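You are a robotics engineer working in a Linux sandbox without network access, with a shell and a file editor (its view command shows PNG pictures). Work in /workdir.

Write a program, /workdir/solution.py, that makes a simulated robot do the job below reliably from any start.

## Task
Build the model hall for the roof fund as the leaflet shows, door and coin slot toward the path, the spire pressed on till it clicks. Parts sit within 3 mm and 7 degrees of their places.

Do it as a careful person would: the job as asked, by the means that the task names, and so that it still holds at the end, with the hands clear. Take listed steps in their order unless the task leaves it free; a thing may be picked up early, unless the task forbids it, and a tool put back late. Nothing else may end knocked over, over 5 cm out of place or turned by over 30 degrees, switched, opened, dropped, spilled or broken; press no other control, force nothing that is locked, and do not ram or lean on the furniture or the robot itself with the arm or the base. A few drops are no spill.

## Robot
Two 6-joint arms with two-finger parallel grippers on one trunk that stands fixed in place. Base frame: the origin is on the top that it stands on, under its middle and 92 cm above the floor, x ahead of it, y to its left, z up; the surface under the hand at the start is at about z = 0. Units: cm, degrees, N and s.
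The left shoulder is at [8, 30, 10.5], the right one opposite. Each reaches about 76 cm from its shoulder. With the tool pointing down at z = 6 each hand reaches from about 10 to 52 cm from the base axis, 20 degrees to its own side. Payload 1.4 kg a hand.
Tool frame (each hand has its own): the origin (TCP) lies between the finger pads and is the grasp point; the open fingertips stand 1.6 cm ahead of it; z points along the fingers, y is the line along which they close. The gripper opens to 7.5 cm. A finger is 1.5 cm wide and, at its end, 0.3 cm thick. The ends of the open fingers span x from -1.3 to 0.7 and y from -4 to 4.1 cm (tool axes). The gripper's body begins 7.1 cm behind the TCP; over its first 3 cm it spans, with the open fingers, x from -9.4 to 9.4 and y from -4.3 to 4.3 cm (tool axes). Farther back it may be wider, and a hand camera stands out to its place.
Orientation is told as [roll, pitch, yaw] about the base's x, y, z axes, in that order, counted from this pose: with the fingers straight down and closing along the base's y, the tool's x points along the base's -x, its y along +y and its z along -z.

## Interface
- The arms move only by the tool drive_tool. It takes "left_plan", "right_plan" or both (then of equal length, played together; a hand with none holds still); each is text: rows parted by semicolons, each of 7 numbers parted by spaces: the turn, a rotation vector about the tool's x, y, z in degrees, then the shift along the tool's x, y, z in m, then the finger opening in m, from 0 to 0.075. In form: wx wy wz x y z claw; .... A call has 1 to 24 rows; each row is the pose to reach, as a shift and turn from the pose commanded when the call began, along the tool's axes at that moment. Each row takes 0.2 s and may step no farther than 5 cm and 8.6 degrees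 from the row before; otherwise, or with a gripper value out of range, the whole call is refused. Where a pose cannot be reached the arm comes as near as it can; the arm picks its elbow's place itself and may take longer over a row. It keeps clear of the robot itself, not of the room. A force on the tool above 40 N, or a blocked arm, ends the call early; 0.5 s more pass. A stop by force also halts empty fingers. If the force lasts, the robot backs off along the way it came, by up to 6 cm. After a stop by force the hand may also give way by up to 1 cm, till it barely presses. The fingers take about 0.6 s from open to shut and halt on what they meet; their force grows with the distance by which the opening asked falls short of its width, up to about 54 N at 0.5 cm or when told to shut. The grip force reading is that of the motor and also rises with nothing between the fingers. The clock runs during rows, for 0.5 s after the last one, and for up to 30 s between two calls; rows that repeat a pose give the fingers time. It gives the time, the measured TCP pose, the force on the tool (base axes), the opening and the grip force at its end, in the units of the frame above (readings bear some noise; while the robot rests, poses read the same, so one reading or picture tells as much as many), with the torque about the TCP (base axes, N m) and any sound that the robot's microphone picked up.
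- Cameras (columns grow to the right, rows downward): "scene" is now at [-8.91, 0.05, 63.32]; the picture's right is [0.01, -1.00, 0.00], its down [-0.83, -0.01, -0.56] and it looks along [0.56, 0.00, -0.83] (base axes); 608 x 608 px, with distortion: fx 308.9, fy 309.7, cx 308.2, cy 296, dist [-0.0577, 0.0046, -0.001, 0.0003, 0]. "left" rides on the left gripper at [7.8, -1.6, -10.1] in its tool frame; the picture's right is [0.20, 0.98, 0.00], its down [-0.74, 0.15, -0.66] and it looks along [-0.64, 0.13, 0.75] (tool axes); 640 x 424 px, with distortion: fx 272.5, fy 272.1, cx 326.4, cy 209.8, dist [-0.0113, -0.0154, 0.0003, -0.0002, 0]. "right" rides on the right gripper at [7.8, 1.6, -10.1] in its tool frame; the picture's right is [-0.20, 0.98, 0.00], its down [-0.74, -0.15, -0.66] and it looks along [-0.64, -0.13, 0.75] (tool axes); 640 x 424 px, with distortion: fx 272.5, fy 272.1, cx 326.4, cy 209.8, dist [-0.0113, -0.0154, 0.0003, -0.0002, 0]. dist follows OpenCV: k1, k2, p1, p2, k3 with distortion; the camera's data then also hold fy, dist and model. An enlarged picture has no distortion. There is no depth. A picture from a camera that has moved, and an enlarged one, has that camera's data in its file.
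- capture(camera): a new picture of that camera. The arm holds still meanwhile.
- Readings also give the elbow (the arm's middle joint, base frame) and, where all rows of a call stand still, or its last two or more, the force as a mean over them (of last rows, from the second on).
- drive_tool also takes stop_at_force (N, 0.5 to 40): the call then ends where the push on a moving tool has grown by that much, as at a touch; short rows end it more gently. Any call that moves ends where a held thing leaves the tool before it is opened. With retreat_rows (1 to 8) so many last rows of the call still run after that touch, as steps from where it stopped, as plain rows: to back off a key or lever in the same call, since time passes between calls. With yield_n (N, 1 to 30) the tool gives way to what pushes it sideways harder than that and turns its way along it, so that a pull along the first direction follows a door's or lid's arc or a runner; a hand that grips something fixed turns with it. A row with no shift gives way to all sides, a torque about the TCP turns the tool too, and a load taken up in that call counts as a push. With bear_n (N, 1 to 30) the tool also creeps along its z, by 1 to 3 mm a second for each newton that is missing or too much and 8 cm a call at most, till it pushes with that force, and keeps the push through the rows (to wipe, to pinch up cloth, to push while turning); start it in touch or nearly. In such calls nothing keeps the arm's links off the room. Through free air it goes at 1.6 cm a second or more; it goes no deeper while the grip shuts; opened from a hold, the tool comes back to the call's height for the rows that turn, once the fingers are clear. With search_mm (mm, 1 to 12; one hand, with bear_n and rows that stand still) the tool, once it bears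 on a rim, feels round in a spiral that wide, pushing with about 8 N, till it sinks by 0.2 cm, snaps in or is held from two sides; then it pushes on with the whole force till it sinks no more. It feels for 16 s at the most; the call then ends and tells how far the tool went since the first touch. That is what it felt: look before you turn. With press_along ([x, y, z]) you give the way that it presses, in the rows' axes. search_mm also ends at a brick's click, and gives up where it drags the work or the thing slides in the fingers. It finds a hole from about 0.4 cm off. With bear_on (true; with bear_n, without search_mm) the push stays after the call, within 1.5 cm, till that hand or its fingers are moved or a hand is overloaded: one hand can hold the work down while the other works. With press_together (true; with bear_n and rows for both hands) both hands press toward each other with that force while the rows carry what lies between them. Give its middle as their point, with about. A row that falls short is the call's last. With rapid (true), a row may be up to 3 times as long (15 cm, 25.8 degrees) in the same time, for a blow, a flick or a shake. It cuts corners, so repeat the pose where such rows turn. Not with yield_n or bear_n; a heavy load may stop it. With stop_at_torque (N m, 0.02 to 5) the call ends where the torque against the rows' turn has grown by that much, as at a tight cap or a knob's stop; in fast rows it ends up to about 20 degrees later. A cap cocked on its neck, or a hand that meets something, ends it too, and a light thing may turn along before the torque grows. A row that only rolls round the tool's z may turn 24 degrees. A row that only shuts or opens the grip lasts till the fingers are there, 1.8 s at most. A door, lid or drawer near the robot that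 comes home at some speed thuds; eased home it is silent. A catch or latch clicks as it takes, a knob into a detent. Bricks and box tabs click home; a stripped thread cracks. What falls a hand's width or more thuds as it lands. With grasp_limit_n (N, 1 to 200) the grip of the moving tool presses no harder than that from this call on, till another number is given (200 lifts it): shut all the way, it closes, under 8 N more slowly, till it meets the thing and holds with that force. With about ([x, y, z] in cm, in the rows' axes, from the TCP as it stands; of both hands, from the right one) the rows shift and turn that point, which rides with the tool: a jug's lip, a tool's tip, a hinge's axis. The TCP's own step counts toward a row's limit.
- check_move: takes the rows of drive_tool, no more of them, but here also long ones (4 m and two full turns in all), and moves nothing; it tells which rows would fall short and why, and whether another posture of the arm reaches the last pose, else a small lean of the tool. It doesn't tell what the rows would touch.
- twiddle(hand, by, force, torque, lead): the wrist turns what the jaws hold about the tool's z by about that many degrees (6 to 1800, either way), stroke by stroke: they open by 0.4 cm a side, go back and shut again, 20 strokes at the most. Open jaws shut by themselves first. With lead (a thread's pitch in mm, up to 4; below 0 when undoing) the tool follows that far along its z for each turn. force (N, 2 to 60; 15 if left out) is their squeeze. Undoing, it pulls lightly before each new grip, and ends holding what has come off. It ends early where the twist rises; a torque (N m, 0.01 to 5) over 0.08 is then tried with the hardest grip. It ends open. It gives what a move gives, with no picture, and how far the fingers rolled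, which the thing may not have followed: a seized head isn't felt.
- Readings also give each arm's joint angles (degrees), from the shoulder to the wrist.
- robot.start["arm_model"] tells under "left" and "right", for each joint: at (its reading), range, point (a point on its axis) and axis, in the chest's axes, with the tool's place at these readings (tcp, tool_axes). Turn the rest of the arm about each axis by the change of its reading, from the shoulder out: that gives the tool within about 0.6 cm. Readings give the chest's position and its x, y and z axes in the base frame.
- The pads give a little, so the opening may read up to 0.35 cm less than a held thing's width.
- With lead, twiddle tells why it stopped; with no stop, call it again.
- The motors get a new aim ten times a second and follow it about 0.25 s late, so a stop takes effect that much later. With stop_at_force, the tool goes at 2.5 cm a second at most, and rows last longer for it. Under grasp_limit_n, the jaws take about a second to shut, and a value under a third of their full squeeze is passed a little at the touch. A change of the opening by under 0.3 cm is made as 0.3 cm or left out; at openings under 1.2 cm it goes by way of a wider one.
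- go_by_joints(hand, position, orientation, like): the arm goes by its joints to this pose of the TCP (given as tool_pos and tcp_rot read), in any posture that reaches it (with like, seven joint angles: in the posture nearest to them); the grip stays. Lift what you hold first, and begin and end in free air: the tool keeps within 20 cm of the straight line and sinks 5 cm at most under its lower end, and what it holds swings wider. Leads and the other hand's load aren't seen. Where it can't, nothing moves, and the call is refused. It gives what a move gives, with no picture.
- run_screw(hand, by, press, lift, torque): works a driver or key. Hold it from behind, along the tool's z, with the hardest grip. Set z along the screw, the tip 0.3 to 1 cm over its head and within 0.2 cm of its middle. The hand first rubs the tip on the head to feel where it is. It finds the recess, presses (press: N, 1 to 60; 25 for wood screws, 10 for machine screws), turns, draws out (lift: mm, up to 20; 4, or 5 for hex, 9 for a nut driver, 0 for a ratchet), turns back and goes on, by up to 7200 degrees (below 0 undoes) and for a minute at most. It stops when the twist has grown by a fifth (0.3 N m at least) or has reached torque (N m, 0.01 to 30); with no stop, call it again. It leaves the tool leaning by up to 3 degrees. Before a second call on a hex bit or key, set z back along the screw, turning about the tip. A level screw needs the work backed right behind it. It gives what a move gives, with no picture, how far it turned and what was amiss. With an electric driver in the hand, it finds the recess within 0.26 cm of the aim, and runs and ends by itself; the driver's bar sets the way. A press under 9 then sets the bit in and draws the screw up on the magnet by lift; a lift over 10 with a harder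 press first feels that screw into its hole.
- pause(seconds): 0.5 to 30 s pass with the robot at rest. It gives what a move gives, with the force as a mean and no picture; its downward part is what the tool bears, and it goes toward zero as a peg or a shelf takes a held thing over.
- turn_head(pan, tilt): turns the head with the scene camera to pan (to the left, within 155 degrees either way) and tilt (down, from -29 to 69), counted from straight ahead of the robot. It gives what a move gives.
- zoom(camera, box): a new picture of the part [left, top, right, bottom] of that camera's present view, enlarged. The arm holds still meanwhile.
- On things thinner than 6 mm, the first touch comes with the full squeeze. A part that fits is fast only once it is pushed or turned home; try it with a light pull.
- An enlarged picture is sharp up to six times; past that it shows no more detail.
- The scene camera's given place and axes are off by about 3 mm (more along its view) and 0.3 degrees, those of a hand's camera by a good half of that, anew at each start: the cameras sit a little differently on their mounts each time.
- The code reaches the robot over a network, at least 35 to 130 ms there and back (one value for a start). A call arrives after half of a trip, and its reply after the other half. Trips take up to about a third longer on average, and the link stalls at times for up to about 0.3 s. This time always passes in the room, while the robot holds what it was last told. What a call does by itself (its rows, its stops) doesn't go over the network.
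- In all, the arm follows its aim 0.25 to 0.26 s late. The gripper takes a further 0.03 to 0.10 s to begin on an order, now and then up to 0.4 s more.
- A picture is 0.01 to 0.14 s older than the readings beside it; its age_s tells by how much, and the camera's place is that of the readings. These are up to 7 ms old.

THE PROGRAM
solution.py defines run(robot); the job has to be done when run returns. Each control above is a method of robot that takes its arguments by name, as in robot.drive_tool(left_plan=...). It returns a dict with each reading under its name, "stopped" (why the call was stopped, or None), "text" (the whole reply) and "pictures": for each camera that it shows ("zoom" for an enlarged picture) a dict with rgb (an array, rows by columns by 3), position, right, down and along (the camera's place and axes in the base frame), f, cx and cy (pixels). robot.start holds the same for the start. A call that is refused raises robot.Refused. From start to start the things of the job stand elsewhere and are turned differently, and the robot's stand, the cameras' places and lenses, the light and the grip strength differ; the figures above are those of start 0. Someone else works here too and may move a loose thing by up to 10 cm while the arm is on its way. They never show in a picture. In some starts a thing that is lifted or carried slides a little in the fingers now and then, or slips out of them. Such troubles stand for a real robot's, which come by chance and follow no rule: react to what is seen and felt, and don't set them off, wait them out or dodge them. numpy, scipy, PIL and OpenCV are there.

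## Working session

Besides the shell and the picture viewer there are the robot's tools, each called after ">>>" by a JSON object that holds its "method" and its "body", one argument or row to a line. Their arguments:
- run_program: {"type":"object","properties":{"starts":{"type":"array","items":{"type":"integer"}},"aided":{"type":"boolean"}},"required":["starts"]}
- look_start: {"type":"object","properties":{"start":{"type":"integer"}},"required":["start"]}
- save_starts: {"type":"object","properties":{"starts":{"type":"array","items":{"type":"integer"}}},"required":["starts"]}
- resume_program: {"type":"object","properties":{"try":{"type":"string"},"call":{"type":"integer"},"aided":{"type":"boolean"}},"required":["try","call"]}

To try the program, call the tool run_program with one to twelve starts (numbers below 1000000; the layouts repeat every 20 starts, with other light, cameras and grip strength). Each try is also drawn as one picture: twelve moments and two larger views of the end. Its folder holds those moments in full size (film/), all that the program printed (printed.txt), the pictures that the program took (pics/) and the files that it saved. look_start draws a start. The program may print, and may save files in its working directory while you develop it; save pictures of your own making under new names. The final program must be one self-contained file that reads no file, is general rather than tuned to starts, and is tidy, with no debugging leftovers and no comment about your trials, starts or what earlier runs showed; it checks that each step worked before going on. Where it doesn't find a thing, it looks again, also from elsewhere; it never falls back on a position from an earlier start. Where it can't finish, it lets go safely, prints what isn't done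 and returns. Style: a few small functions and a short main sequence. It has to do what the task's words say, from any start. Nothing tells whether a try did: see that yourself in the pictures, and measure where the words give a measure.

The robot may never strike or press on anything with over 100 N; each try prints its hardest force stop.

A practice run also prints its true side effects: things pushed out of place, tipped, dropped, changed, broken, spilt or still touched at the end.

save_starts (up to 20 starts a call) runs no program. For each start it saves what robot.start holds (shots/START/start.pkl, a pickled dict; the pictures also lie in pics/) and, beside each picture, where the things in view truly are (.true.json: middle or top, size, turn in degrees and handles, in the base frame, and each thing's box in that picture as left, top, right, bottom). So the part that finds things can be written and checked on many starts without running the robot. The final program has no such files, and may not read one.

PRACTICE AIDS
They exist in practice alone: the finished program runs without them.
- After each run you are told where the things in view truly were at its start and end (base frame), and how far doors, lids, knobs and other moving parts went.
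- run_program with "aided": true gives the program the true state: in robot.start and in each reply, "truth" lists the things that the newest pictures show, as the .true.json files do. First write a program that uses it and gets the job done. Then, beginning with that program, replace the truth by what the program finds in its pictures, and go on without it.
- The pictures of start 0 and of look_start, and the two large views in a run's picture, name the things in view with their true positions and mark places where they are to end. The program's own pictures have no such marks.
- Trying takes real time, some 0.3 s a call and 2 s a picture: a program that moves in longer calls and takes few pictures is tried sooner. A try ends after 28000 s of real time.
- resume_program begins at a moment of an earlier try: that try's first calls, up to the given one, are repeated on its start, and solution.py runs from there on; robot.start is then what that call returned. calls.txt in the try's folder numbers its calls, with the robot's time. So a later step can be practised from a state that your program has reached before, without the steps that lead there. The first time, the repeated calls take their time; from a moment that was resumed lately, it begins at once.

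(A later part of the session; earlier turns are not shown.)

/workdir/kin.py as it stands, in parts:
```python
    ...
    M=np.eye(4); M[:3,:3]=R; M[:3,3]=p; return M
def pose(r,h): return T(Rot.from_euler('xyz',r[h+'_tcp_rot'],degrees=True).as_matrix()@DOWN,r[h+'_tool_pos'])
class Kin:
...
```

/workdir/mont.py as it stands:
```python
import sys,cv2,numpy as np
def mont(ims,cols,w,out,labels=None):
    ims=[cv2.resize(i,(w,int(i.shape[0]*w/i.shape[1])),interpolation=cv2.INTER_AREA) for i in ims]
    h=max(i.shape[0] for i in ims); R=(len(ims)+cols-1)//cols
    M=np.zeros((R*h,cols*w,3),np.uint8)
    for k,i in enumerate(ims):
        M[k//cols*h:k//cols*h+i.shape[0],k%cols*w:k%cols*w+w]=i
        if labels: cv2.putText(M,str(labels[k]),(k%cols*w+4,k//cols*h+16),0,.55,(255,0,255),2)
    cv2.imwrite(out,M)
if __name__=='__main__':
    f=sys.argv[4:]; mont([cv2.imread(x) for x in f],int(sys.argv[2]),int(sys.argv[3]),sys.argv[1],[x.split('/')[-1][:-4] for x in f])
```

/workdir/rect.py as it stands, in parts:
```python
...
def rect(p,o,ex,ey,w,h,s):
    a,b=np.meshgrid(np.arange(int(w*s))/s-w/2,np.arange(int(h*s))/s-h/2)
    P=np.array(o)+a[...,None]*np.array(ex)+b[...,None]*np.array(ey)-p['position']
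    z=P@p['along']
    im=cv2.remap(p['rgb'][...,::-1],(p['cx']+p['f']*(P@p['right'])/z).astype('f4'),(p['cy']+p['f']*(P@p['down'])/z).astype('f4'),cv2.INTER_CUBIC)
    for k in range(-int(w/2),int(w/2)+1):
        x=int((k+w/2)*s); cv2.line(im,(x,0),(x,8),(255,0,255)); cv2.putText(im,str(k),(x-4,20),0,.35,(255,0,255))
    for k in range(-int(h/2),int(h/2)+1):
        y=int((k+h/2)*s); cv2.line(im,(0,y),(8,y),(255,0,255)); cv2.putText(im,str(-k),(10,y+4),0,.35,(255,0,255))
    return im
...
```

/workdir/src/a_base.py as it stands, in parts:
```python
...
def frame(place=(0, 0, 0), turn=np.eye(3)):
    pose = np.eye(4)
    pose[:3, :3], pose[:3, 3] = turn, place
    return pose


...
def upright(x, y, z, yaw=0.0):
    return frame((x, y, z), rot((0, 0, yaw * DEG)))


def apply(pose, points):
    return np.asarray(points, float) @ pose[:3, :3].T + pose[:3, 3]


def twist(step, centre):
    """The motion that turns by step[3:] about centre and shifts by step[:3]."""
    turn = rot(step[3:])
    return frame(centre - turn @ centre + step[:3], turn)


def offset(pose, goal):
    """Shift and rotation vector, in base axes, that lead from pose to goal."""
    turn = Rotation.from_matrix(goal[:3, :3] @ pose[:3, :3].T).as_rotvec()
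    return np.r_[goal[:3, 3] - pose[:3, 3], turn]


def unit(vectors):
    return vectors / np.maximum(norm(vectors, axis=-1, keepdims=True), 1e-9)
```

View /workdir/pics/m.png

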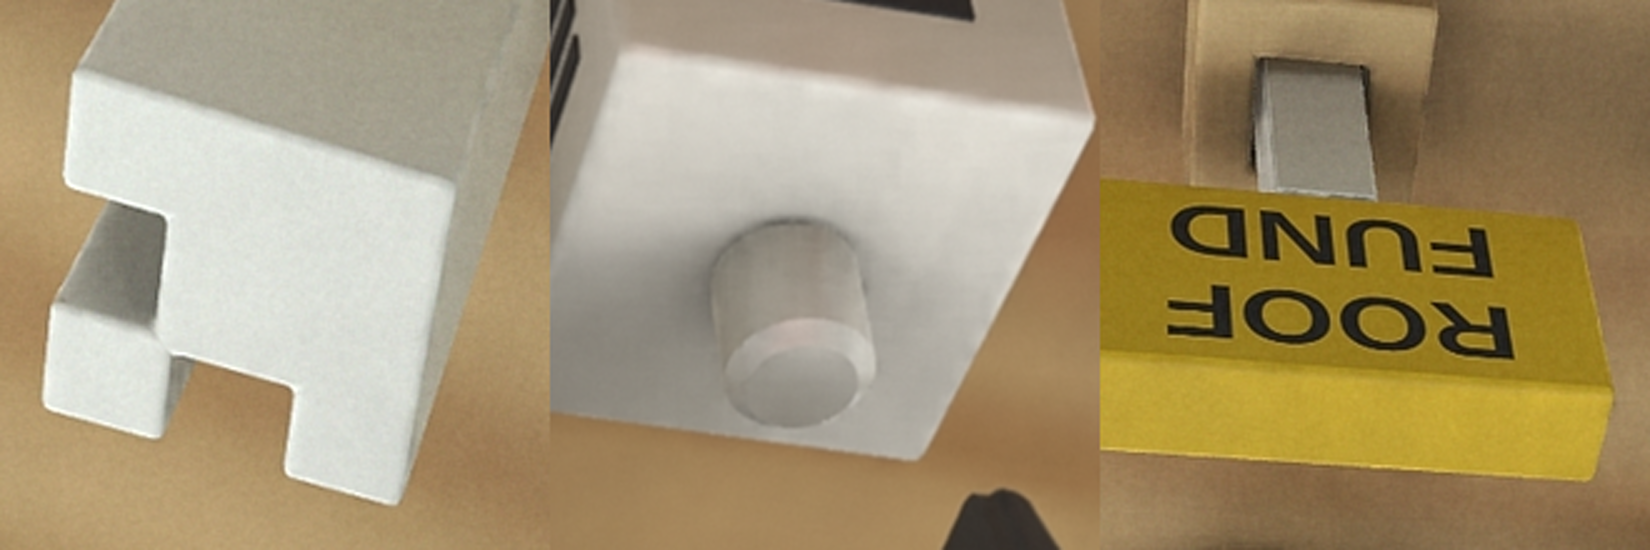

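```bash
cd /workdir; cat > src/b_shape.py <<'E'

# ---------------------------------------------------------------- shapes

def rect(x, y, along_x, along_y):
    return [(x + i * along_x / 2, y + j * along_y / 2) for i, j in ((-1, -1), (1, -1), (1, 1), (-1, 1))]


def circle(x, y, radius, sides=20):
    return [(x + radius * np.cos(a), y + radius * np.sin(a)) for a in np.arange(sides) * 2 * np.pi / sides]


def level(outline, z):
    return [(x, y, z) for x, y in outline]


class Shape:
    """Edges to look for in pictures, and convex solids that hide things and stand in the way."""

    def __init__(self, sunk=0.0):
        self.edges, self.solids, self.cones, self.corners = [], [], [], []
        self.sunk = sunk

    def loop(self, points):
        self.edges += list(zip(points, points[1:] + points[:1]))
        return self

    def solid(self, points):
        self.solids.append(np.unique(ConvexHull(points).equations.round(5), axis=0))
        self.corners.append(np.array(points, float))
        return self

    def cage(self, one, other):
        self.edges += list(zip(one, other))
        return self.loop(one).loop(other)

    def block(self, one, other):
        return self.cage(one, other).solid(one + other)

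    def box(self, outline, low, high):
        return self.block(level(outline, low), level(outline, high))

    def lathe(self, profile):
        """A round body from (radius, height) pairs."""
        for radius, z in profile:
            self.loop(level(circle(0, 0, radius * 1.004, 28), z))
        for (r0, z0), (r1, z1) in zip(profile, profile[1:]):
            self.cones.append((r0, z0, r1, z1))
            self.solid(level(circle(0, 0, r0, 14), z0) + level(circle(0, 0, r1, 14), z1))
        return self

    def lines(self, eye):
        """The edges, with the outlines that round bodies have when seen from eye."""
        lines = list(self.edges)
        for r0, z0, r1, z1 in self.cones:
            reach = (r0 + (r1 - r0) * (eye[2] - z0) / (z1 - z0)) / norm(eye[:2])
            for side in (-1, 1):
                a = np.arctan2(eye[1], eye[0]) + side * np.arccos(np.clip(reach, -1, 1))
                tall = abs(reach) < 1
                lines.append([(r * np.cos(a), r * np.sin(a), z) for r, z in ((r0, z0), (r1, z1) if tall else (r0, z0))])
        return np.array(lines, float).reshape(-1, 2, 3)


class Thing:
    def __init__(self, kind, shape, pose):
        self.kind, self.shape, self.pose = kind, shape, pose
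        self.held = False


def hidden(points, eye, things):
    """Which points the things hide from the eye."""
    covered = np.zeros(len(points), bool)
    for thing in things:
        back = inv(thing.pose)
        start, end = apply(back, points), apply(back, eye)
        for planes in thing.shape.solids:
            here = start @ planes[:, :3].T + planes[:, 3] + 0.012
            there = planes[:, :3] @ end + planes[:, 3] + 0.012
            near = np.flatnonzero(~((here > 0) & (there > 0)).any(1))
            here = here[near]
            cross = here / np.where(here == there, 1e-9, here - there)
            enter = np.where(here > 0, cross, 0).max(1)
            leave = np.where(there > 0, cross, 1).min(1)
            covered[near[leave > enter]] = True
    return covered

E
cat > src/d_vision.py <<'E'

# ---------------------------------------------------------------- fitting shapes to pictures

class View:
    """A picture without distortion, and the pose of its camera."""

    def __init__(self, picture):
        self.f, self.centre = picture["f"], np.array([picture["cx"], picture["cy"]])
        self.rgb = np.ascontiguousarray(picture["rgb"], np.uint8)
        self.size = np.array(self.rgb.shape[1::-1])
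        if picture.get("dist") is not None:
            matrix = lambda fy: np.array([[self.f, 0, self.centre[0]], [0, fy, self.centre[1]], [0, 0, 1]])
            maps = cv2.initUndistortRectifyMap(matrix(picture["fy"]), np.array(picture["dist"], float), None,
                                               matrix(self.f), tuple(map(int, self.size)), cv2.CV_32FC1)
            self.rgb = cv2.remap(self.rgb, *maps, cv2.INTER_CUBIC, borderMode=cv2.BORDER_REPLICATE)
        self.image = cv2.GaussianBlur(self.rgb.astype(np.float32), (0, 0), 0.8)
        self.image *= 130 / self.image.mean()
        axes = np.array([picture["right"], picture["down"], picture["along"]]).T
        self.pose = frame(picture["position"], Rotation.from_matrix(axes).as_matrix())

    def project(self, points):
        local = apply(inv(self.pose), points)
        return self.centre + self.f * local[..., :2] / np.maximum(local[..., 2:], 0.5)

    def shows(self, pixels, margin=3):
        return ((pixels >= margin) & (pixels <= self.size - 1 - margin)).all(-1)

    def ray(self, pixel):
        return self.pose[:3, :3] @ np.r_[(np.asarray(pixel) - self.centre) / self.f, 1]


def read_pixels(image, pixels):
    flat = pixels.reshape(len(pixels), -1, 2).astype(np.float32)
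    values = cv2.remap(image, flat[..., 0], flat[..., 1], cv2.INTER_LINEAR, borderMode=cv2.BORDER_REPLICATE)
    return values.reshape(pixels.shape[:-1] + image.shape[2:])


def edge_points(view, things, others, spacing=6):
    """Points on the edges of the things that the view should show, and the edges' directions."""
    eye, points, directions = view.pose[:3, 3], [], []
    for thing in things:
        lines = thing.shape.lines(apply(inv(thing.pose), eye))
        ends = view.project(apply(thing.pose, lines))
        share = np.minimum(norm(ends[:, 1] - ends[:, 0], axis=1), 900) / spacing
        counts = np.floor(share + np.arange(len(share)) * 0.618 % 1).astype(int)
        line = np.repeat(np.arange(len(lines)), counts)
        part = (np.arange(len(line)) - np.repeat(np.cumsum(counts) - counts, counts) + 0.5) / counts[line]
        run = lines[line, 1] - lines[line, 0]
        local = lines[line, 0] + run * part[:, None]
        keep = view.shows(view.project(apply(thing.pose, local))) & (thing.held | (local[:, 2] >= thing.shape.sunk))
        points.append(apply(thing.pose, local[keep]))
        directions.append(unit(run[keep]) @ thing.pose[:3, :3].T)
    points, directions = np.vstack(points), np.vstack(directions)
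    seen = ~hidden(points, eye, set(things) | set(others))
    return points[seen], directions[seen]


def image_normals(view, points, directions):
    pixels = view.project(points)
    tangents = unit(view.project(points + 0.02 * directions) - pixels)
    return pixels, tangents[:, ::-1] * (1, -1)


class Edges:
    """For each edge point, the colour steps that the picture has across it."""

    def __init__(self, view, things, others, reach):
        self.view = view
        self.points, directions = edge_points(view, things, others)
        self.pixels, self.normals = image_normals(view, self.points, directions)
        self.steps = self.strength = np.zeros((0, 2 * reach + 1))
        if not len(self.points):
            return
        across, along = np.arange(-reach - 2, reach + 3), np.array([-2.0, -1, 0, 1, 2])
        grid = (self.pixels[:, None, None] + across[:, None, None] * self.normals[:, None, None]
                + along[:, None] * (self.normals[:, ::-1] * (1, -1))[:, None, None])
        profile = read_pixels(view.image, grid).mean(2)
        slope = norm(profile[:, 2:] - profile[:, :-2], axis=2) / 2
        before, peak, after = slope[:, :-2], slope[:, 1:-1], slope[:, 2:]
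        self.steps = across[2:-2] + (after - before) / np.maximum(2 * (2 * peak - before - after), 1e-6)
        nearby = cv2.dilate(peak, np.ones((1, 9), np.uint8))
        is_step = (peak > before) & (peak >= after) & (peak > 0.35 * nearby)
        self.strength = is_step * np.clip((peak - 2) / 10, 0, 1)

    def errors(self, move, scale):
        """Each point's distance from its likeliest step after the move, and how much that counts."""
        moved = ((self.view.project(apply(move, self.points)) - self.pixels) * self.normals).sum(1)
        gaps = np.where(self.strength > 0, self.steps - moved[:, None], 0)
        weights = self.strength / (1 + (gaps / scale) ** 2) ** 2
        rows, best = np.arange(len(gaps)), weights.argmax(1)
        return gaps[rows, best], weights[rows, best]

    def jacobian(self, move, centre):
        points = apply(move, self.points)
        local = apply(inv(self.view.pose), points)
        slant = -(self.normals * local[:, :2]).sum(1) / local[:, 2]
        shift = self.view.f / local[:, 2:] * np.c_[self.normals, slant] @ self.view.pose[:3, :3].T
        return np.c_[shift, np.cross(points - centre, shift)]


def fit(views, things, others, about, spread, reaches=(8, 4, 2), moved=np.eye(4)):
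    """The rigid motion of the things that lays their edges on those of the pictures.

    spread is the doubt (cm, radians) along the axes of the pose about; moved is a first guess.
    Returns the motion and the share of the edge points that were found."""
    axes = np.kron(np.eye(2), about[:3, :3])
    stiffness = axes @ np.diag(np.asarray(spread, float) ** -2) @ axes.T
    rest = [other for other in others if other not in things]
    found = 0.0
    for reach in reaches:
        copies = [copy_of(thing, moved @ thing.pose) for thing in things]
        edges, move = [Edges(view, copies, rest, reach + 1) for view in views], np.eye(4)
        for scale in np.geomspace(reach, max(reach / 3, 0.9), 5):
            pose = move @ moved @ about
            matrix, pull = stiffness.copy(), stiffness @ offset(pose, about)
            for one in edges:
                gaps, weights = one.errors(move, scale)
                rows = one.jacobian(move, pose[:3, 3])
                weighted = rows.T * weights / (1.5 * scale) ** 2
                matrix += weighted @ rows
                pull += weighted @ gaps
            move = twist(np.linalg.solve(matrix, pull), pose[:3, 3]) @ move
        moved = move @ moved
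        weights = np.concatenate([one.errors(move, 2.0)[1] for one in edges])
        found = (weights > 0.25).sum() / (len(weights) + 5)
    return moved, found


def copy_of(thing, pose):
    copy = Thing(thing.kind, thing.shape, pose)
    copy.held = thing.held
    return copy


def edge_maps(view, blur):
    """For eight directions, how much the picture has an edge with that normal near each pixel."""
    dx, dy = (cv2.Sobel(view.image, cv2.CV_32F, *order, scale=1 / 8) for order in ((1, 0), (0, 1)))
    xx, yy, xy = (dx * dx).sum(2), (dy * dy).sum(2), (dx * dy).sum(2)
    strength = np.clip((np.sqrt(xx + yy) - 2.5) / 10, 0, 1) / (xx + yy + 1e-3)
    maps = [strength * ((xx - yy) * np.cos(a) + 2 * xy * np.sin(a)) for a in np.arange(8) * np.pi / 4]
    return np.array([cv2.GaussianBlur(np.maximum(m, -0.2).astype(np.float32), (0, 0), blur) for m in maps])


def best_shift(view, maps, points, directions, reach, stride=2):
    """The shift in pixels that lays the edge points best on the edge maps, and its score."""
    pixels, normals = image_normals(view, points, directions)
    bins = np.round(np.arctan2(normals[:, 1], normals[:, 0]) * 8 / np.pi).astype(int) % 8
    shifts = np.arange(-reach, reach + 1, stride)
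    columns, rows = (np.clip(np.round(pixels[:, k, None]).astype(int) + shifts, 0, view.size[k] - 1) for k in (0, 1))
    score = maps[bins[:, None, None], rows[:, :, None], columns[:, None, :]].mean(0)
    row, column = np.unravel_index(score.argmax(), score.shape)
    return np.array([shifts[column], shifts[row]]), score[row, column]


def register(view, things, others, doubt):
    """Corrects the camera's pose, which may be off by doubt degrees, by things whose places are known."""
    points, directions = edge_points(view, things, others, spacing=8)
    if len(points) < 12:
        return 0.0
    maps, about, guesses = edge_maps(view, 1.5), view.pose, []
    middle = np.median(points, axis=0)
    axis = unit(middle - about[:3, 3])
    rolls = np.arange(-int(doubt / 2), int(doubt / 2) + 1) * 2 * DEG
    for roll, depth in itertools.product(rolls, (-0.8, 0, 0.8)):
        move = twist(np.r_[axis * depth, axis * roll], middle)
        shift, score = best_shift(view, maps, apply(move, points), directions @ move[:3, :3].T,
                                  int(view.f * doubt * DEG) + 8)
        aside = np.cross(axis, unit(view.ray(view.project(middle) + shift)))
        guesses.append((score, twist(np.r_[0, 0, 0, aside], about[:3, 3]) @ move))
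    guesses.sort(key=lambda guess: -guess[0])
    spread = [1.0] * 3 + [doubt * DEG] * 3
    best, found = np.eye(4), -1.0
    for _, guess in guesses[:3]:
        riders = [copy_of(o, o.pose) if o.held else copy_of(o, guess @ o.pose) for o in others if o not in things]
        move, share = fit([view], things, riders, about, spread, (7, 4, 2), guess)
        if share > found:
            best, found = move, share
    view.pose = inv(best) @ view.pose
    return found

E
cat > src/c_parts.py <<'E'

# ---------------------------------------------------------------- the kit (cm; z up from each part's foot)

HOUSE_X, POST_X, POST_Y = 2.5, 3.6, 5.5


def plate_shape(hole=1.15, px=3.6, py=5.5, hx=2.5, rx=-3.0, rw=2.35, rl=4.55, sx=-5.6, sy=6.6, sh=0.85, th=0.45, p0=-4.25, p1=-7.7, pw=3.2):
    shape = Shape(sunk=0.8).box(rect(0, 0, 15.6, 18.4), 0, 2)
    for x, y in rect(hx, 0, 2 * px, 2 * py):
        shape.loop(level(rect(x, y, hole, hole), 2))
    for outline in (rect(rx, 0, rw, rl), rect((p0 + p1) / 2, 0, p0 - p1, pw), rect(sx, -sy, sh, sh), circle(sx, sy, th)):
        shape.loop(level(outline, 2))
    return shape


def post_shape(a=0.9, g=0.325, d=0.4, peg=1.0, foot=1.5, top=8.0):
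    outline = [(-a, -a), (-g, -a), (-g, -d), (g, -d), (g, -a), (a, -a), (a, -g), (d, -g), (d, g), (a, g), (a, a), (-a, a)]
    shape = Shape(sunk=foot + 0.1).cage(level(outline, foot), level(outline, top)).box(rect(0, 0, peg, peg), 0, foot)
    for x0, x1, y0, y1 in ((-a, -g, -a, a), (-a, a, g, a), (-a, d, -d, a), (g, a, -a, -g)):
        shape.solid(list(itertools.product((x0, x1), (y0, y1), (foot, top))))
    return shape


def wall_shape(length, windows, door=False, t=0.5, h=6.5, w0=2.2, w1=5.1, ww=1.85, wx=0.3, dw=2.7, dh=4.9, dx=0.55):
    shape = Shape(sunk=1.0).box(rect(0, 0, t, length), 0, h)
    for x, y in itertools.product((-wx, wx), windows):
        shape.loop([(x, u, v) for u, v in rect(y, (w0 + w1) / 2, ww, w1 - w0)])
    if door:
        shape.box(rect(-(dx + t / 2) / 2, 0, dx - t / 2, dw), 0.5, dh)
    return shape


def roof_shape(hw=5.6, hl=7.5, e0=0.8, e1=1.1, ridge=5.0, s=3.35, sh=1.65, top=6.4, cx=2.4, cy=-4.7, c=1.9, ch=1.05, ct=5.8,
               y0=-2.9, y1=-4.35, yl=4.2):
    gable = [(-hw, e0), (hw, e0), (hw, e1), (0, ridge), (-hw, e1)]
    shape = Shape(sunk=0.5).block(*([(x, y, z) for x, z in gable] for y in (-hl, hl)))
    shape.box(rect(0, 0, s, s), 3, top).loop(level(rect(0, 0, sh, sh), top))
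    shape.box(rect(cx, cy, c, c), 2, ct).loop(level(rect(cx, cy, ch, ch), ct))
    return shape.loop([(x, y, ridge + x * (ridge - e1) / hw + 0.03) for x, y in rect((y0 + y1) / 2, 0, y0 - y1, yl)])


def tower_shape(a=2.6, foot=1.2, top=3.8, peg=1.5, pin=0.42, tip=4.7):
    shape = Shape(sunk=foot + 0.1).box(rect(0, 0, peg, peg), 0, foot).box(rect(0, 0, a, a), foot, top)
    return shape.lathe([(pin, top), (pin, tip - 0.12), (pin - 0.12, tip)])


def chimney_shape(a=1.6, foot=1.2, top=3.6, peg=0.9, flue=1.0):
    shape = Shape(sunk=foot + 0.1).box(rect(0, 0, peg, peg), 0, foot).box(rect(0, 0, a, a), foot, top)
    return shape.loop(level(rect(0, 0, flue, flue), top))


def step_shape(w=2.2, l=4.4, low=1.0, top=1.6, x=0.0):
    side = [(-w / 2, 0), (w / 2, 0), (w / 2, top), (x, top), (x, low), (-w / 2, low)]
    shape = Shape().cage(*([(u, y, z) for u, z in side] for y in (-l / 2, l / 2)))
    for x0, z in ((-w / 2, low), (x, top)):
        shape.solid(list(itertools.product((x0, w / 2), (-l / 2, l / 2), (0, z))))
    return shape


def sign_shape(t=0.8, l=4.0, low=3.3, top=5.3, stem=0.7):
    return Shape(sunk=1.6).box(rect(0, 0, stem, stem), 0, low).box(rect(0, 0, t, l), low, top)


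def tree_shape(stem=0.38, low=3.0, r0=1.4, r1=1.5, mid=4.8, r2=0.2, top=7.1):
    return Shape(sunk=1.6).lathe([(stem, 0), (stem, low)]).lathe([(r0, low), (r1, mid), (r2, top)])


def spire_shape(r=1.6, low=1.0, r1=1.5, tip=0.15, top=4.0):
    return Shape().lathe([(r, 0), (r, low)]).lathe([(r1, low), (tip, top)])


def finger_shape(width, grow=0.0):
    shape = Shape()
    for side in (-1, 1):
        sections = ((1.6, 0.5, 0.3), (-5.0, 1.8, 2.2))
        shape.solid([(x * (half + grow), side * (width / 2 + y), z + grow) for z, half, thick in sections
                     for x in (-1, 1) for y in (-grow, thick + grow)])
    return shape.solid(list(itertools.product((-3.5, 3.5), (-6, 6), (-9, -5))))

E
cat > dev.py <<'E'
import glob,pickle,sys,json,time
exec(''.join(open(f).read() for f in sorted(glob.glob('/workdir/src/[a-d]_*.py'))))
from mont import mont
np.set_printoptions(precision=3,suppress=True,linewidth=200)
def overlay(view,things,others=(),z=1,solids=()):
    im=cv2.resize(view.rgb[...,::-1],None,fx=z,fy=z,interpolation=cv2.INTER_CUBIC)
    P,D=edge_points(view,things,others,spacing=5/z)
    for u in view.project(P): cv2.circle(im,tuple(np.round(((u+.5)*z-.5)*16).astype(int)),12,(255,0,255),-1,cv2.LINE_AA,4)
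    for t in solids:
        for c in t.shape.corners:
            u=(view.project(apply(t.pose,c))+.5)*z-.5
            cv2.polylines(im,[cv2.convexHull(np.clip(u,-3000,3000).astype(np.int32))],True,(0,255,255),1,cv2.LINE_AA)
    return im
def read_pose(r,h): return frame(r[h+'_tool_pos'],Rotation.from_euler('xyz',r[h+'_tcp_rot'],degrees=True).as_matrix()@np.diag([-1.,1,-1]))
def fmt(d): return np.r_[d[:3],d[3:]/DEG].round(2)
E
cat > meas.py <<'E'
from dev import *
import inspect,functools
B=dict(plate=plate_shape,post=post_shape,roof=roof_shape,tower=tower_shape,chimney=chimney_shape,step=step_shape,sign=sign_shape,tree=tree_shape,spire=spire_shape,
 door=functools.partial(wall_shape,10.1,(-3.1,3.1),True),long=functools.partial(wall_shape,10.1,(-2.85,0,2.85)),short=functools.partial(wall_shape,6.3,(0,)))
lay=[('plate',29.3,5.2),('post',23.8,-9.8),('post',23.8,-15.3),('post',29.3,-9.8),('post',29.3,-15.3),('door',23.8,25.2),('long',29.8,25.2),('short',35.8,21.2),('short',35.8,30.7),('roof',44.3,-15.3),('tower',45.8,31.2),('chimney',45.8,19.2),('step',45.8,11.2),('sign',23.8,-21.8),('tree',30.3,-21.8),('spire',45.8,25.2)]
things=[Thing(k,B[k](),upright(x,y,2)) for k,x,y in lay]
things[5].pose=things[5].pose@frame(turn=rot((0,3*DEG,0)))
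L=pickle.load(open('runs/006_start7/log.pkl','rb'))
groups=[]
for tag,r in L:
    for c,p in r['pictures'].items():
        if tag=='scene hand': continue
        v=View(p)
        if c!='zoom':
            occ=[]
            if c!='scene':
                g=Thing('hand',finger_shape(7.5,.1),read_pose(r,c)); g.held=True; occ=[g]
            groups.append(dict(tag=tag,cam=c,r=r,views=[v],occ=occ,given=v.pose.copy()))
        else: groups[-1]['views'].append(v)
if __name__=='__main__':
  ims=[]
  for g in groups:
    t=time.time(); v=g['views'][0]
    s=register(v,things,things+g['occ'],7 if g['cam']!='scene' else 1)
    corr=v.pose@inv(g['given'])
    for o in g['occ']: o.pose=corr@o.pose
    for w in g['views']: w.pose=v.pose
    print(g['tag'],round(s,2),fmt(offset(g['given'],v.pose)), fmt(offset(read_pose(g['r'],g['cam']),g['occ'][0].pose)) if g['occ'] else '',round(time.time()-t,1))
    ims.append(overlay(v,things,things+g['occ'],1,g['occ']))
  pickle.dump([g['views'][0].pose for g in groups],open('poses.pkl','wb'))
  mont(ims[1:],3,640,'pics/m.png')
E
python3 meas.py
```

```text
Traceback (most recent call last):
  File "/workdir/meas.py", line 17, in <module>
    g=Thing('hand',finger_shape(7.5,.1),read_pose(r,c)); g.held=True; occ=[g]
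                                        ~~~~~~~~~^^^^^
  File "/workdir/dev.py", line 14, in read_pose
    def read_pose(r,h): return frame(r[h+'_tool_pos'],Rotation.from_euler('xyz',r[h+'_tcp_rot'],degrees=True).as_matrix()@np.diag([-1.,1,-1]))
                                     ~^^^^^^^^^^^^^^^
KeyError: 'right_tool_pos'
```

View /workdir/pics/m.png

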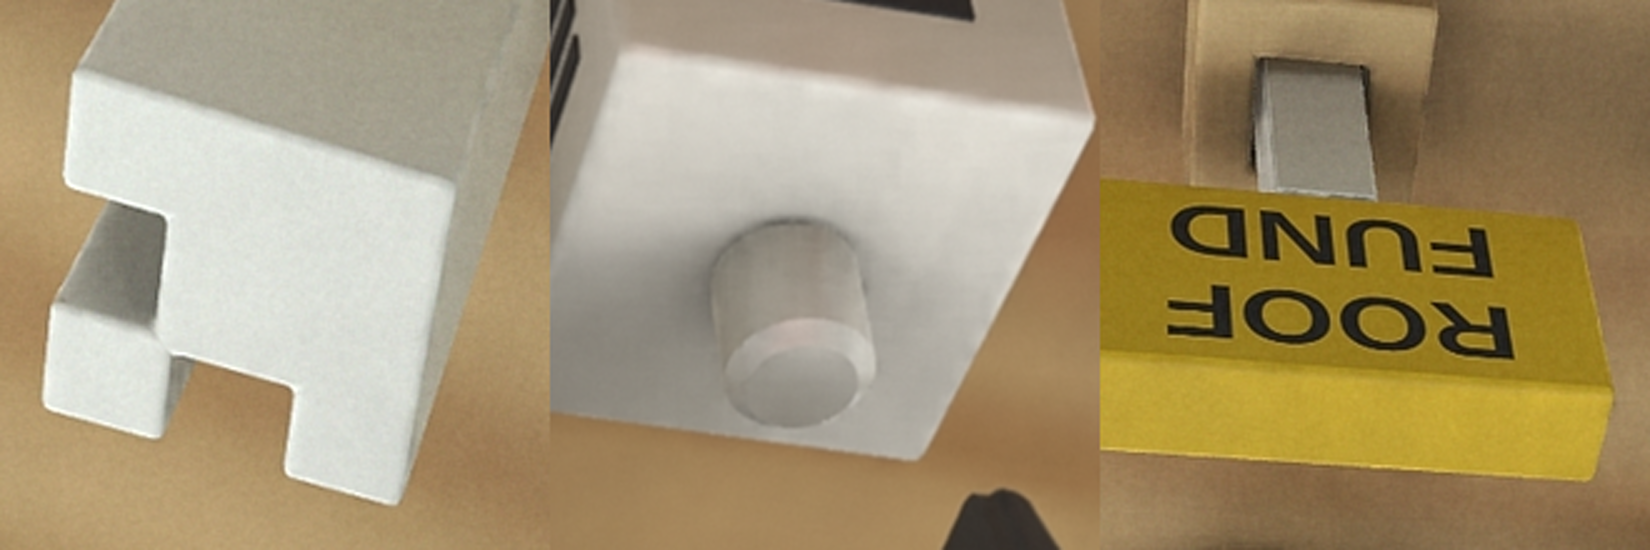

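```bash
cd /workdir; python3 - <<'E'
s=open('meas.py').read()
s=s.replace("for tag,r in L:\n","for i,(tag,r) in enumerate(L):\n").replace("            if c!='scene':\n","            if c!='scene':\n                r=L[i+1][1]\n")
open('meas.py','w').write(s)
E
python3 meas.py; python3 -c "
import pickle
L=pickle.load(open('runs/006_start7/log.pkl','rb')); print(L[6][0],list(L[6][1]),L[6][1]['text'][:300])"
```

```text
scene 0.96 [ 0.41 -0.04 -0.16 -0.07 -0.15 -0.08]  0.2
posts 0.9 [ 0.18  0.1   0.16 -1.14  1.13 -0.96] [ 0.04 -0.22 -0.06 -1.14  1.13 -0.96] 0.2
tree 0.89 [ 0.05  0.07  0.11 -0.14  1.31 -0.85] [-0.08 -0.1  -0.13 -0.14  1.31 -0.85] 0.2
roof 0.84 [ 0.17  0.24  0.29 -0.53  1.17 -0.83] [-0.01  0.03  0.09 -0.53  1.17 -0.83] 0.2
roof2 0.86 [-0.16  0.09  0.17 -0.17  1.97 -1.04] [-0.22  0.01  0.02 -0.17  1.97 -1.04] 0.2
plate2 0.93 [ 0.27 -0.2  -0.54 -2.   -0.16 -0.78] [ 0.27 -0.57 -0.46 -2.   -0.16 -0.78] 0.3
tower 0.9 [ 0.24  0.1   0.37  2.07  2.37 -1.15] [-0.06  0.2   0.01  2.07  2.37 -1.15] 0.2
step 0.9 [ 0.35  0.09  0.45  3.05  1.12 -1.29] [ 0.08  0.31  0.    3.05  1.12 -1.29] 0.2
walls 0.92 [ 0.7  -0.19  0.44  1.98  1.45 -1.79] [ 0.19  0.09  0.1   1.98  1.45 -1.79] 0.2
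plate3 0.97 [ 0.74  0.28  0.51  3.27 -0.17 -1.76] [ 0.5   0.7   0.02  3.27 -0.17 -1.76] 0.2
posts ['stopped', 'text', 'taken', 'truth', 'pictures'] taken
```

View /workdir/pics/m.png

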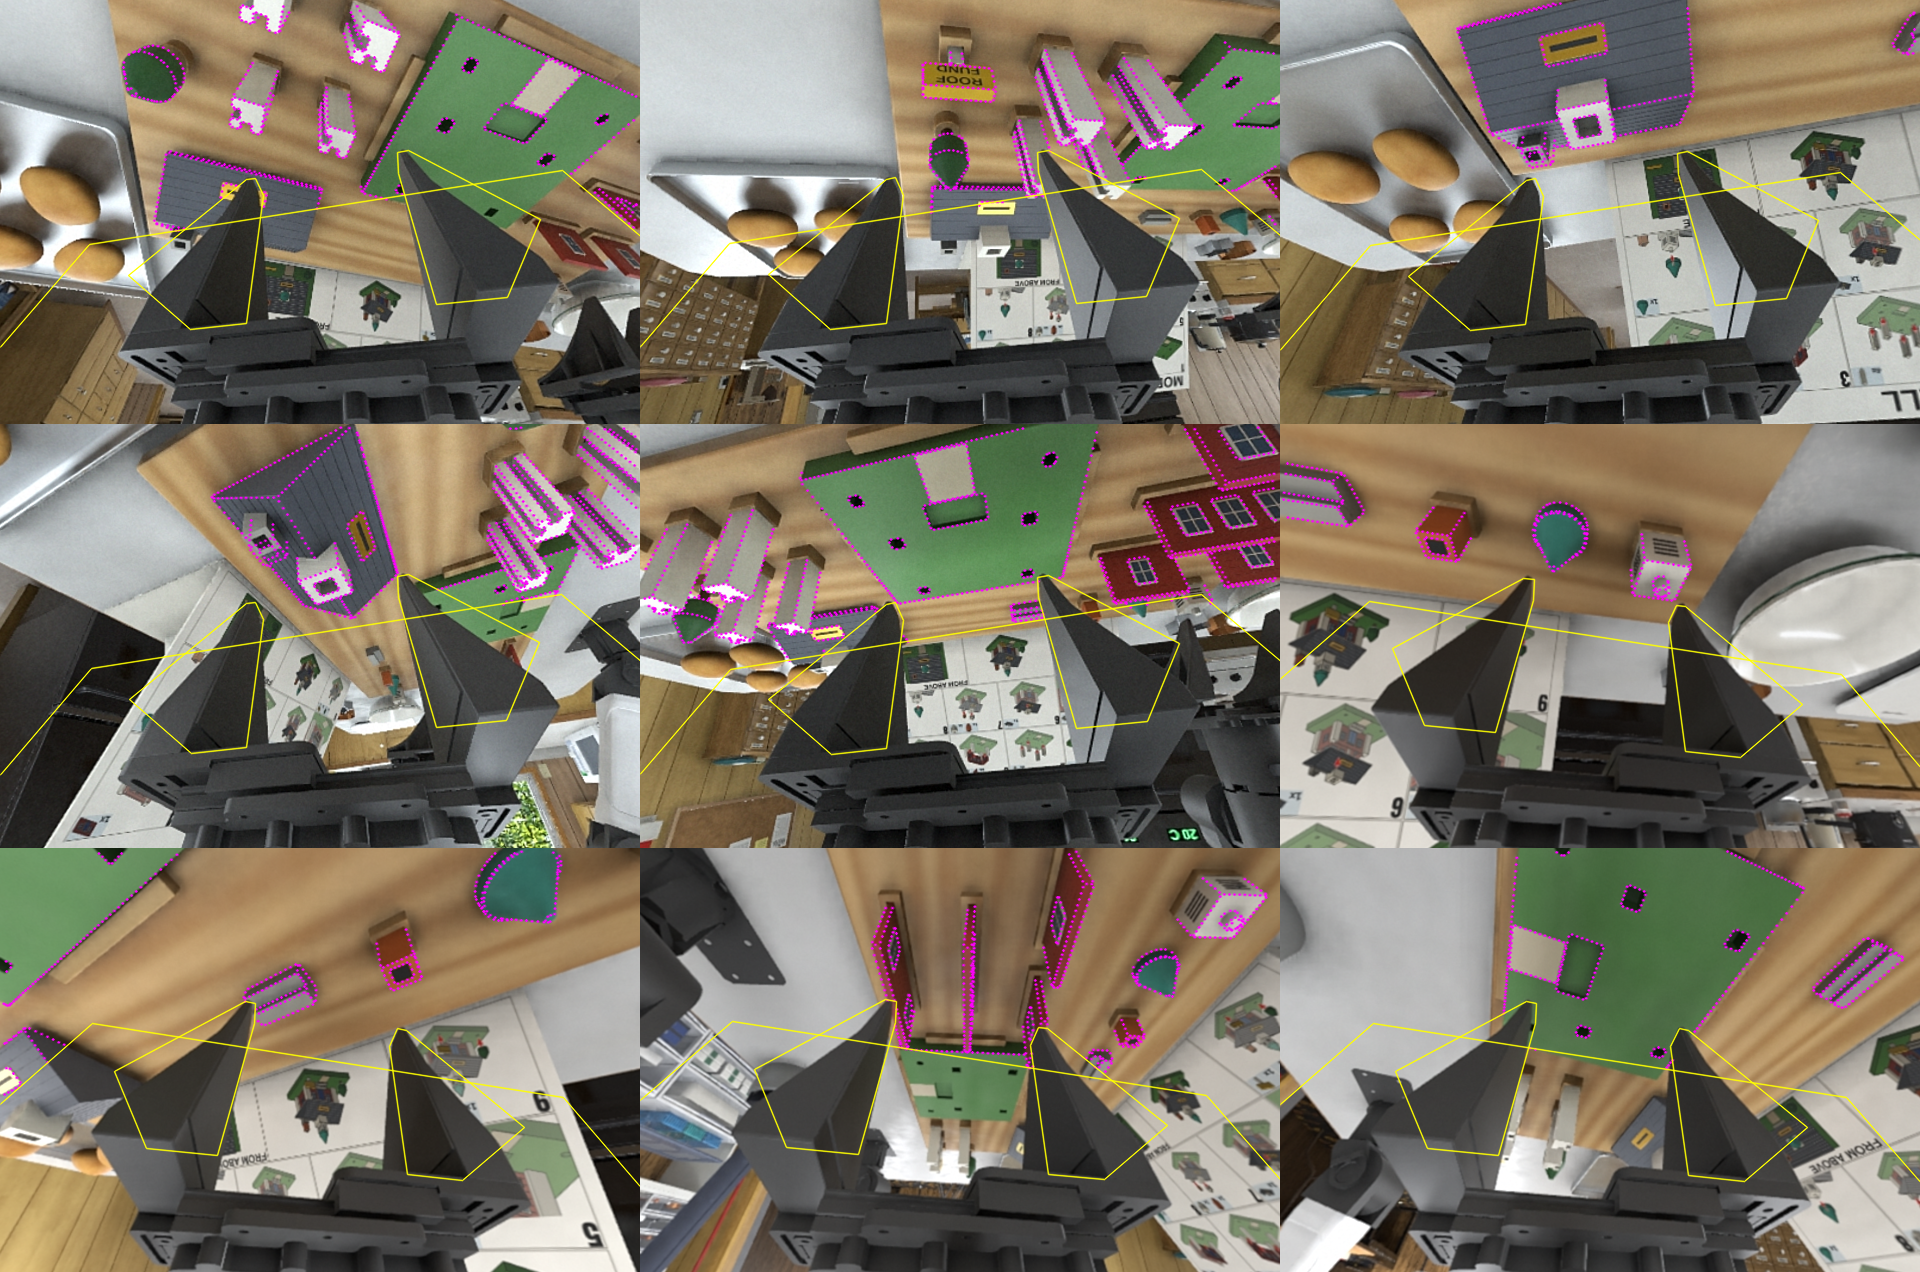

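```bash
cd /workdir
cat > bundle.py <<'E'
from dev import *
import inspect,functools
from scipy.optimize import least_squares
def samples(view,thing,others):
    eye=view.pose[:3,3]; lines=thing.shape.lines(apply(inv(thing.pose),eye))
    ends=view.project(apply(thing.pose,lines)); n=np.floor(np.minimum(norm(ends[:,1]-ends[:,0],axis=1),900)/7+.5).astype(int)
    li=np.repeat(np.arange(len(lines)),n); fr=np.concatenate([(np.arange(k)+.5)/k for k in n if k] or [np.zeros(0)])
    loc=lines[li,0]+(lines[li,1]-lines[li,0])*fr[:,None]; P=apply(thing.pose,loc); D=unit(lines[li,1]-lines[li,0])@thing.pose[:3,:3].T
    k=view.shows(view.project(P))&(thing.held|(loc[:,2]>=thing.shape.sunk))
    k[k]=~hidden(P[k],eye,others)
    return li[k],fr[k],P[k],D[k]
def measure(view,P,D,reach):
    global edge_points
    import dev
    old=dev.edge_points; dev.edge_points=lambda *a:(P,D)
    e=Edges(view,[],[],reach); dev.edge_points=old
    g,w=e.errors(np.eye(4),reach/2)
    return e.pixels+g[:,None]*e.normals,e.normals,np.sqrt(np.minimum(w*2,1))
def bundle(groups,things,B,fixed=(),reaches=(14,10,6,4,3),tsig=lambda t:[.05,.05,.003,.001,.001,.01],psig=.3):
    """groups: views (shared pose), occ, things(optional)"""
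    kinds=sorted({t.kind for t in things})
    names=[(k,n,p.default) for k in kinds for n,p in inspect.signature(B[k]).parameters.items() if isinstance(p.default,float) and (k,n) not in fixed]
    x=np.r_[[d for _,_,d in names],np.zeros(6*len(groups)+6*len(things)+2)]; x0=x.copy(); n0=len(names); n1=n0+6*len(groups)
    sig=np.r_[[psig]*n0,np.tile([1,1,1,.1,.1,.1],len(groups)),np.concatenate([tsig(t) for t in things]),1,1]
    G0=[g['views'][0].pose.copy() for g in groups]; T0=[t.pose.copy() for t in things]
    solid=Shape.solid; cache={}
    def setx(x,full):
        Shape.solid=solid if full else (lambda s,p:s)
        S={}
        for k in kinds:
            a={n:v for (kk,n,_),v in zip(names,x) if kk==k}; key=(k,full,tuple(a.values()))
            if key not in cache: cache[key]=B[k](**a)
            S[k]=cache[key]
        Shape.solid=solid
        for i,t in enumerate(things): t.shape=S[t.kind]; t.pose=twist(x[n1+6*i:n1+6*i+6],T0[i][:3,3])@T0[i]
        for i,g in enumerate(groups):
            M=twist(x[n0+6*i:n0+6*i+6],G0[i][:3,3])@G0[i]
            for v in g['views']: v.pose=M
    for reach in reaches:
        setx(x,True); obs=[]
        for gi,g in enumerate(groups):
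            ts=g.get('things',things)
            for v in g['views']:
                for t in ts:
                    li,fr,P,D=samples(v,t,ts+g['occ'])
                    if len(li)>3: obs.append((v,t,li,fr,gi)+measure(v,P,D,reach if v.f>400 else max(2,reach//3)))
        def one(o):
            v,t,li,fr,gi,uv,nn,w=o
            l=t.shape.lines(apply(inv(t.pose),v.pose[:3,3])); P=apply(t.pose,l[li,0]+(l[li,1]-l[li,0])*fr[:,None])
            return ((v.project(P)+xx[-2:]-uv)*nn).sum(1)*w
        for it in range(2):
            xx=x; setx(x,False); R=[one(o) for o in obs]; st=np.cumsum([0]+[len(r) for r in R]); J=np.zeros((st[-1],len(x)),'f4')
            for j in range(len(x)):
                xx=x.copy(); xx[j]+=1e-3; setx(xx,False)
                for k,o in enumerate(obs):
                    if (j<n0 and o[1].kind==names[j][0]) or (n0<=j<n1 and o[4]==(j-n0)//6) or (n1<=j<len(x)-2 and o[1] is things[(j-n1)//6]) or j>=len(x)-2:
                        J[st[k]:st[k+1],j]=(one(o)-R[k])/1e-3
            r=np.concatenate(R); d=np.zeros(len(x)); J=J.astype('f8')
            for _ in range(6):
                w=1/(1+((r+J@d)/(reach/5))**2); H=(J.T*w)@J+np.diag(sig**-2.)
                d=-np.linalg.solve(H,(J.T*w)@r+(x-x0)/sig**2)
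            x=x+d
        print(reach,len(r),np.median(np.abs(r)))
    setx(x,True); sd=np.sqrt(np.diag(inv(H)))
    for k in kinds: print(k,' '.join(f'{n}={v:.3f}'+('?' if s>.03 else '') for (kk,n,_),v,s in zip(names,x,sd) if kk==k))
    print('pix',x[-2:])
if __name__=='__main__':
    from meas import groups,things,B
    for g,p in zip(groups,pickle.load(open('poses.pkl','rb'))):
        for o in g['occ']: o.pose=p@inv(g['given'])@o.pose
        for v in g['views']: v.pose=p
    bundle(groups,things,B,tsig=lambda t:[.05,.05,.003,.001,.001,.01] if t.kind not in('door','long','short') else [.05,.05,.02,.001,.03,.01])
    for t in things: print(t.kind,t.pose[:3,3],Rotation.from_matrix(t.pose[:3,:3]).as_rotvec(degrees=True).round(1))
    V=[(v,g) for g in groups for v in g['views'][1:]]
    mont([overlay(V[i][0],things,things+V[i][1]['occ']) for i in (5,7,8,9,10,12,13,14,15)],3,600,'pics/m.png')
E
python3 - <<'E'
s=open('/workdir/src/c_parts.py').read()
s=s.replace("sections = ((1.6, 0.5, 0.3), (-5.0, 1.8, 2.2))","sections = ((1.6, 0.5, 0.3), (-7.0, 1.9, 2.6))").replace("(-3.5, 3.5), (-6, 6), (-9, -5)","(-2.4, 2.4), (-5.5, 5.5), (-10, -7)").replace("cx=2.4","cx=2.8").replace("ct=5.8","ct=5.6")
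open('/workdir/src/c_parts.py','w').write(s)
E
time python3 bundle.py
```

```text
14 12853 0.2823913787884022
10 12794 0.25481507591584623
6 12798 0.24141475034319393
4 12810 0.23001043008546113
3 12812 0.22000458689759805
chimney a=1.586 foot=1.202? top=3.571 peg=0.900? flue=0.903
door t=0.484 h=6.492 w0=2.388 w1=5.318 ww=1.656 wx=0.314 dw=2.999 dh=4.872 dx=0.414
long t=0.504 h=6.492 w0=2.241 w1=5.217 ww=1.877 wx=0.254 dw=2.700? dh=4.900? dx=0.550?
plate hole=1.149 px=3.608 py=5.512 hx=2.512 rx=-3.051 rw=2.451 rl=4.561 sx=-5.613 sy=6.616 sh=0.873 th=0.440 p0=-4.278 p1=-7.738 pw=3.225
post a=0.893 g=0.307 d=0.396 peg=1.000? foot=1.498? top=8.045
roof hw=5.607 hl=7.479 e0=0.862 e1=1.224 ridge=4.847 s=3.397 sh=1.678 top=6.407 cx=2.937 cy=-4.720 c=1.966 ch=1.074 ct=5.387 y0=-3.044 y1=-4.371 yl=4.401
short t=0.475 h=6.480 w0=2.335 w1=5.242 ww=1.845 wx=0.266 dw=2.700? dh=4.900? dx=0.550?
sign t=0.805 l=3.984 low=3.221 top=5.347 stem=0.797
spire r=1.601 low=0.992 r1=1.601 tip=0.134? top=3.991?
step w=2.207 l=4.399 low=0.972 top=1.499 x=-0.089
tower a=2.580 foot=1.200? top=3.740 peg=1.500? pin=0.402 tip=4.706
tree stem=0.397 low=3.360 r0=1.488 r1=1.504 mid=5.135 r2=0.307 top=7.188
pix [-0.555 -0.444]
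plate [29.286  5.199  1.998] [-0.   0.1  0. ]
post [23.778 -9.824  2.   ] [0. 0. 0.]
post [ 23.776 -15.332   2.001] [0.  0.  0.4]
post [29.286 -9.827  2.   ] [-0.   0.   0.2]
post [ 29.295 -15.33    2.   ] [ 0.  -0.   0.2]
door [23.775 25.227  2.002] [-0.   3.1  0. ]
long [29.842 25.243  2.001] [ 0.  -0.5  0. ]
short [35.786 21.218  2.006] [-0.   0.1 -0. ]
short [35.785 30.742  1.995] [-0.   0.1  0. ]
roof [ 44.319 -15.341   2.   ] [-0.   0.1  0.1]
tower [45.811 31.244  2.   ] [-0.  -0.   0.3]
chimney [45.828 19.227  2.   ] [-0.   0.   0.1]
step [45.823 11.205  2.002] [-0.  -0.1 -0. ]
sign [ 23.786 -21.844   2.   ] [ 0. -0.  0.]
tree [ 30.292 -21.845   2.   ] [-0. -0. -0.]
spire [45.83  25.237  2.   ] [-0.   0.  -0.1]
real	0m11.470s
user	0m13.482s
sys	0m0.387s
```

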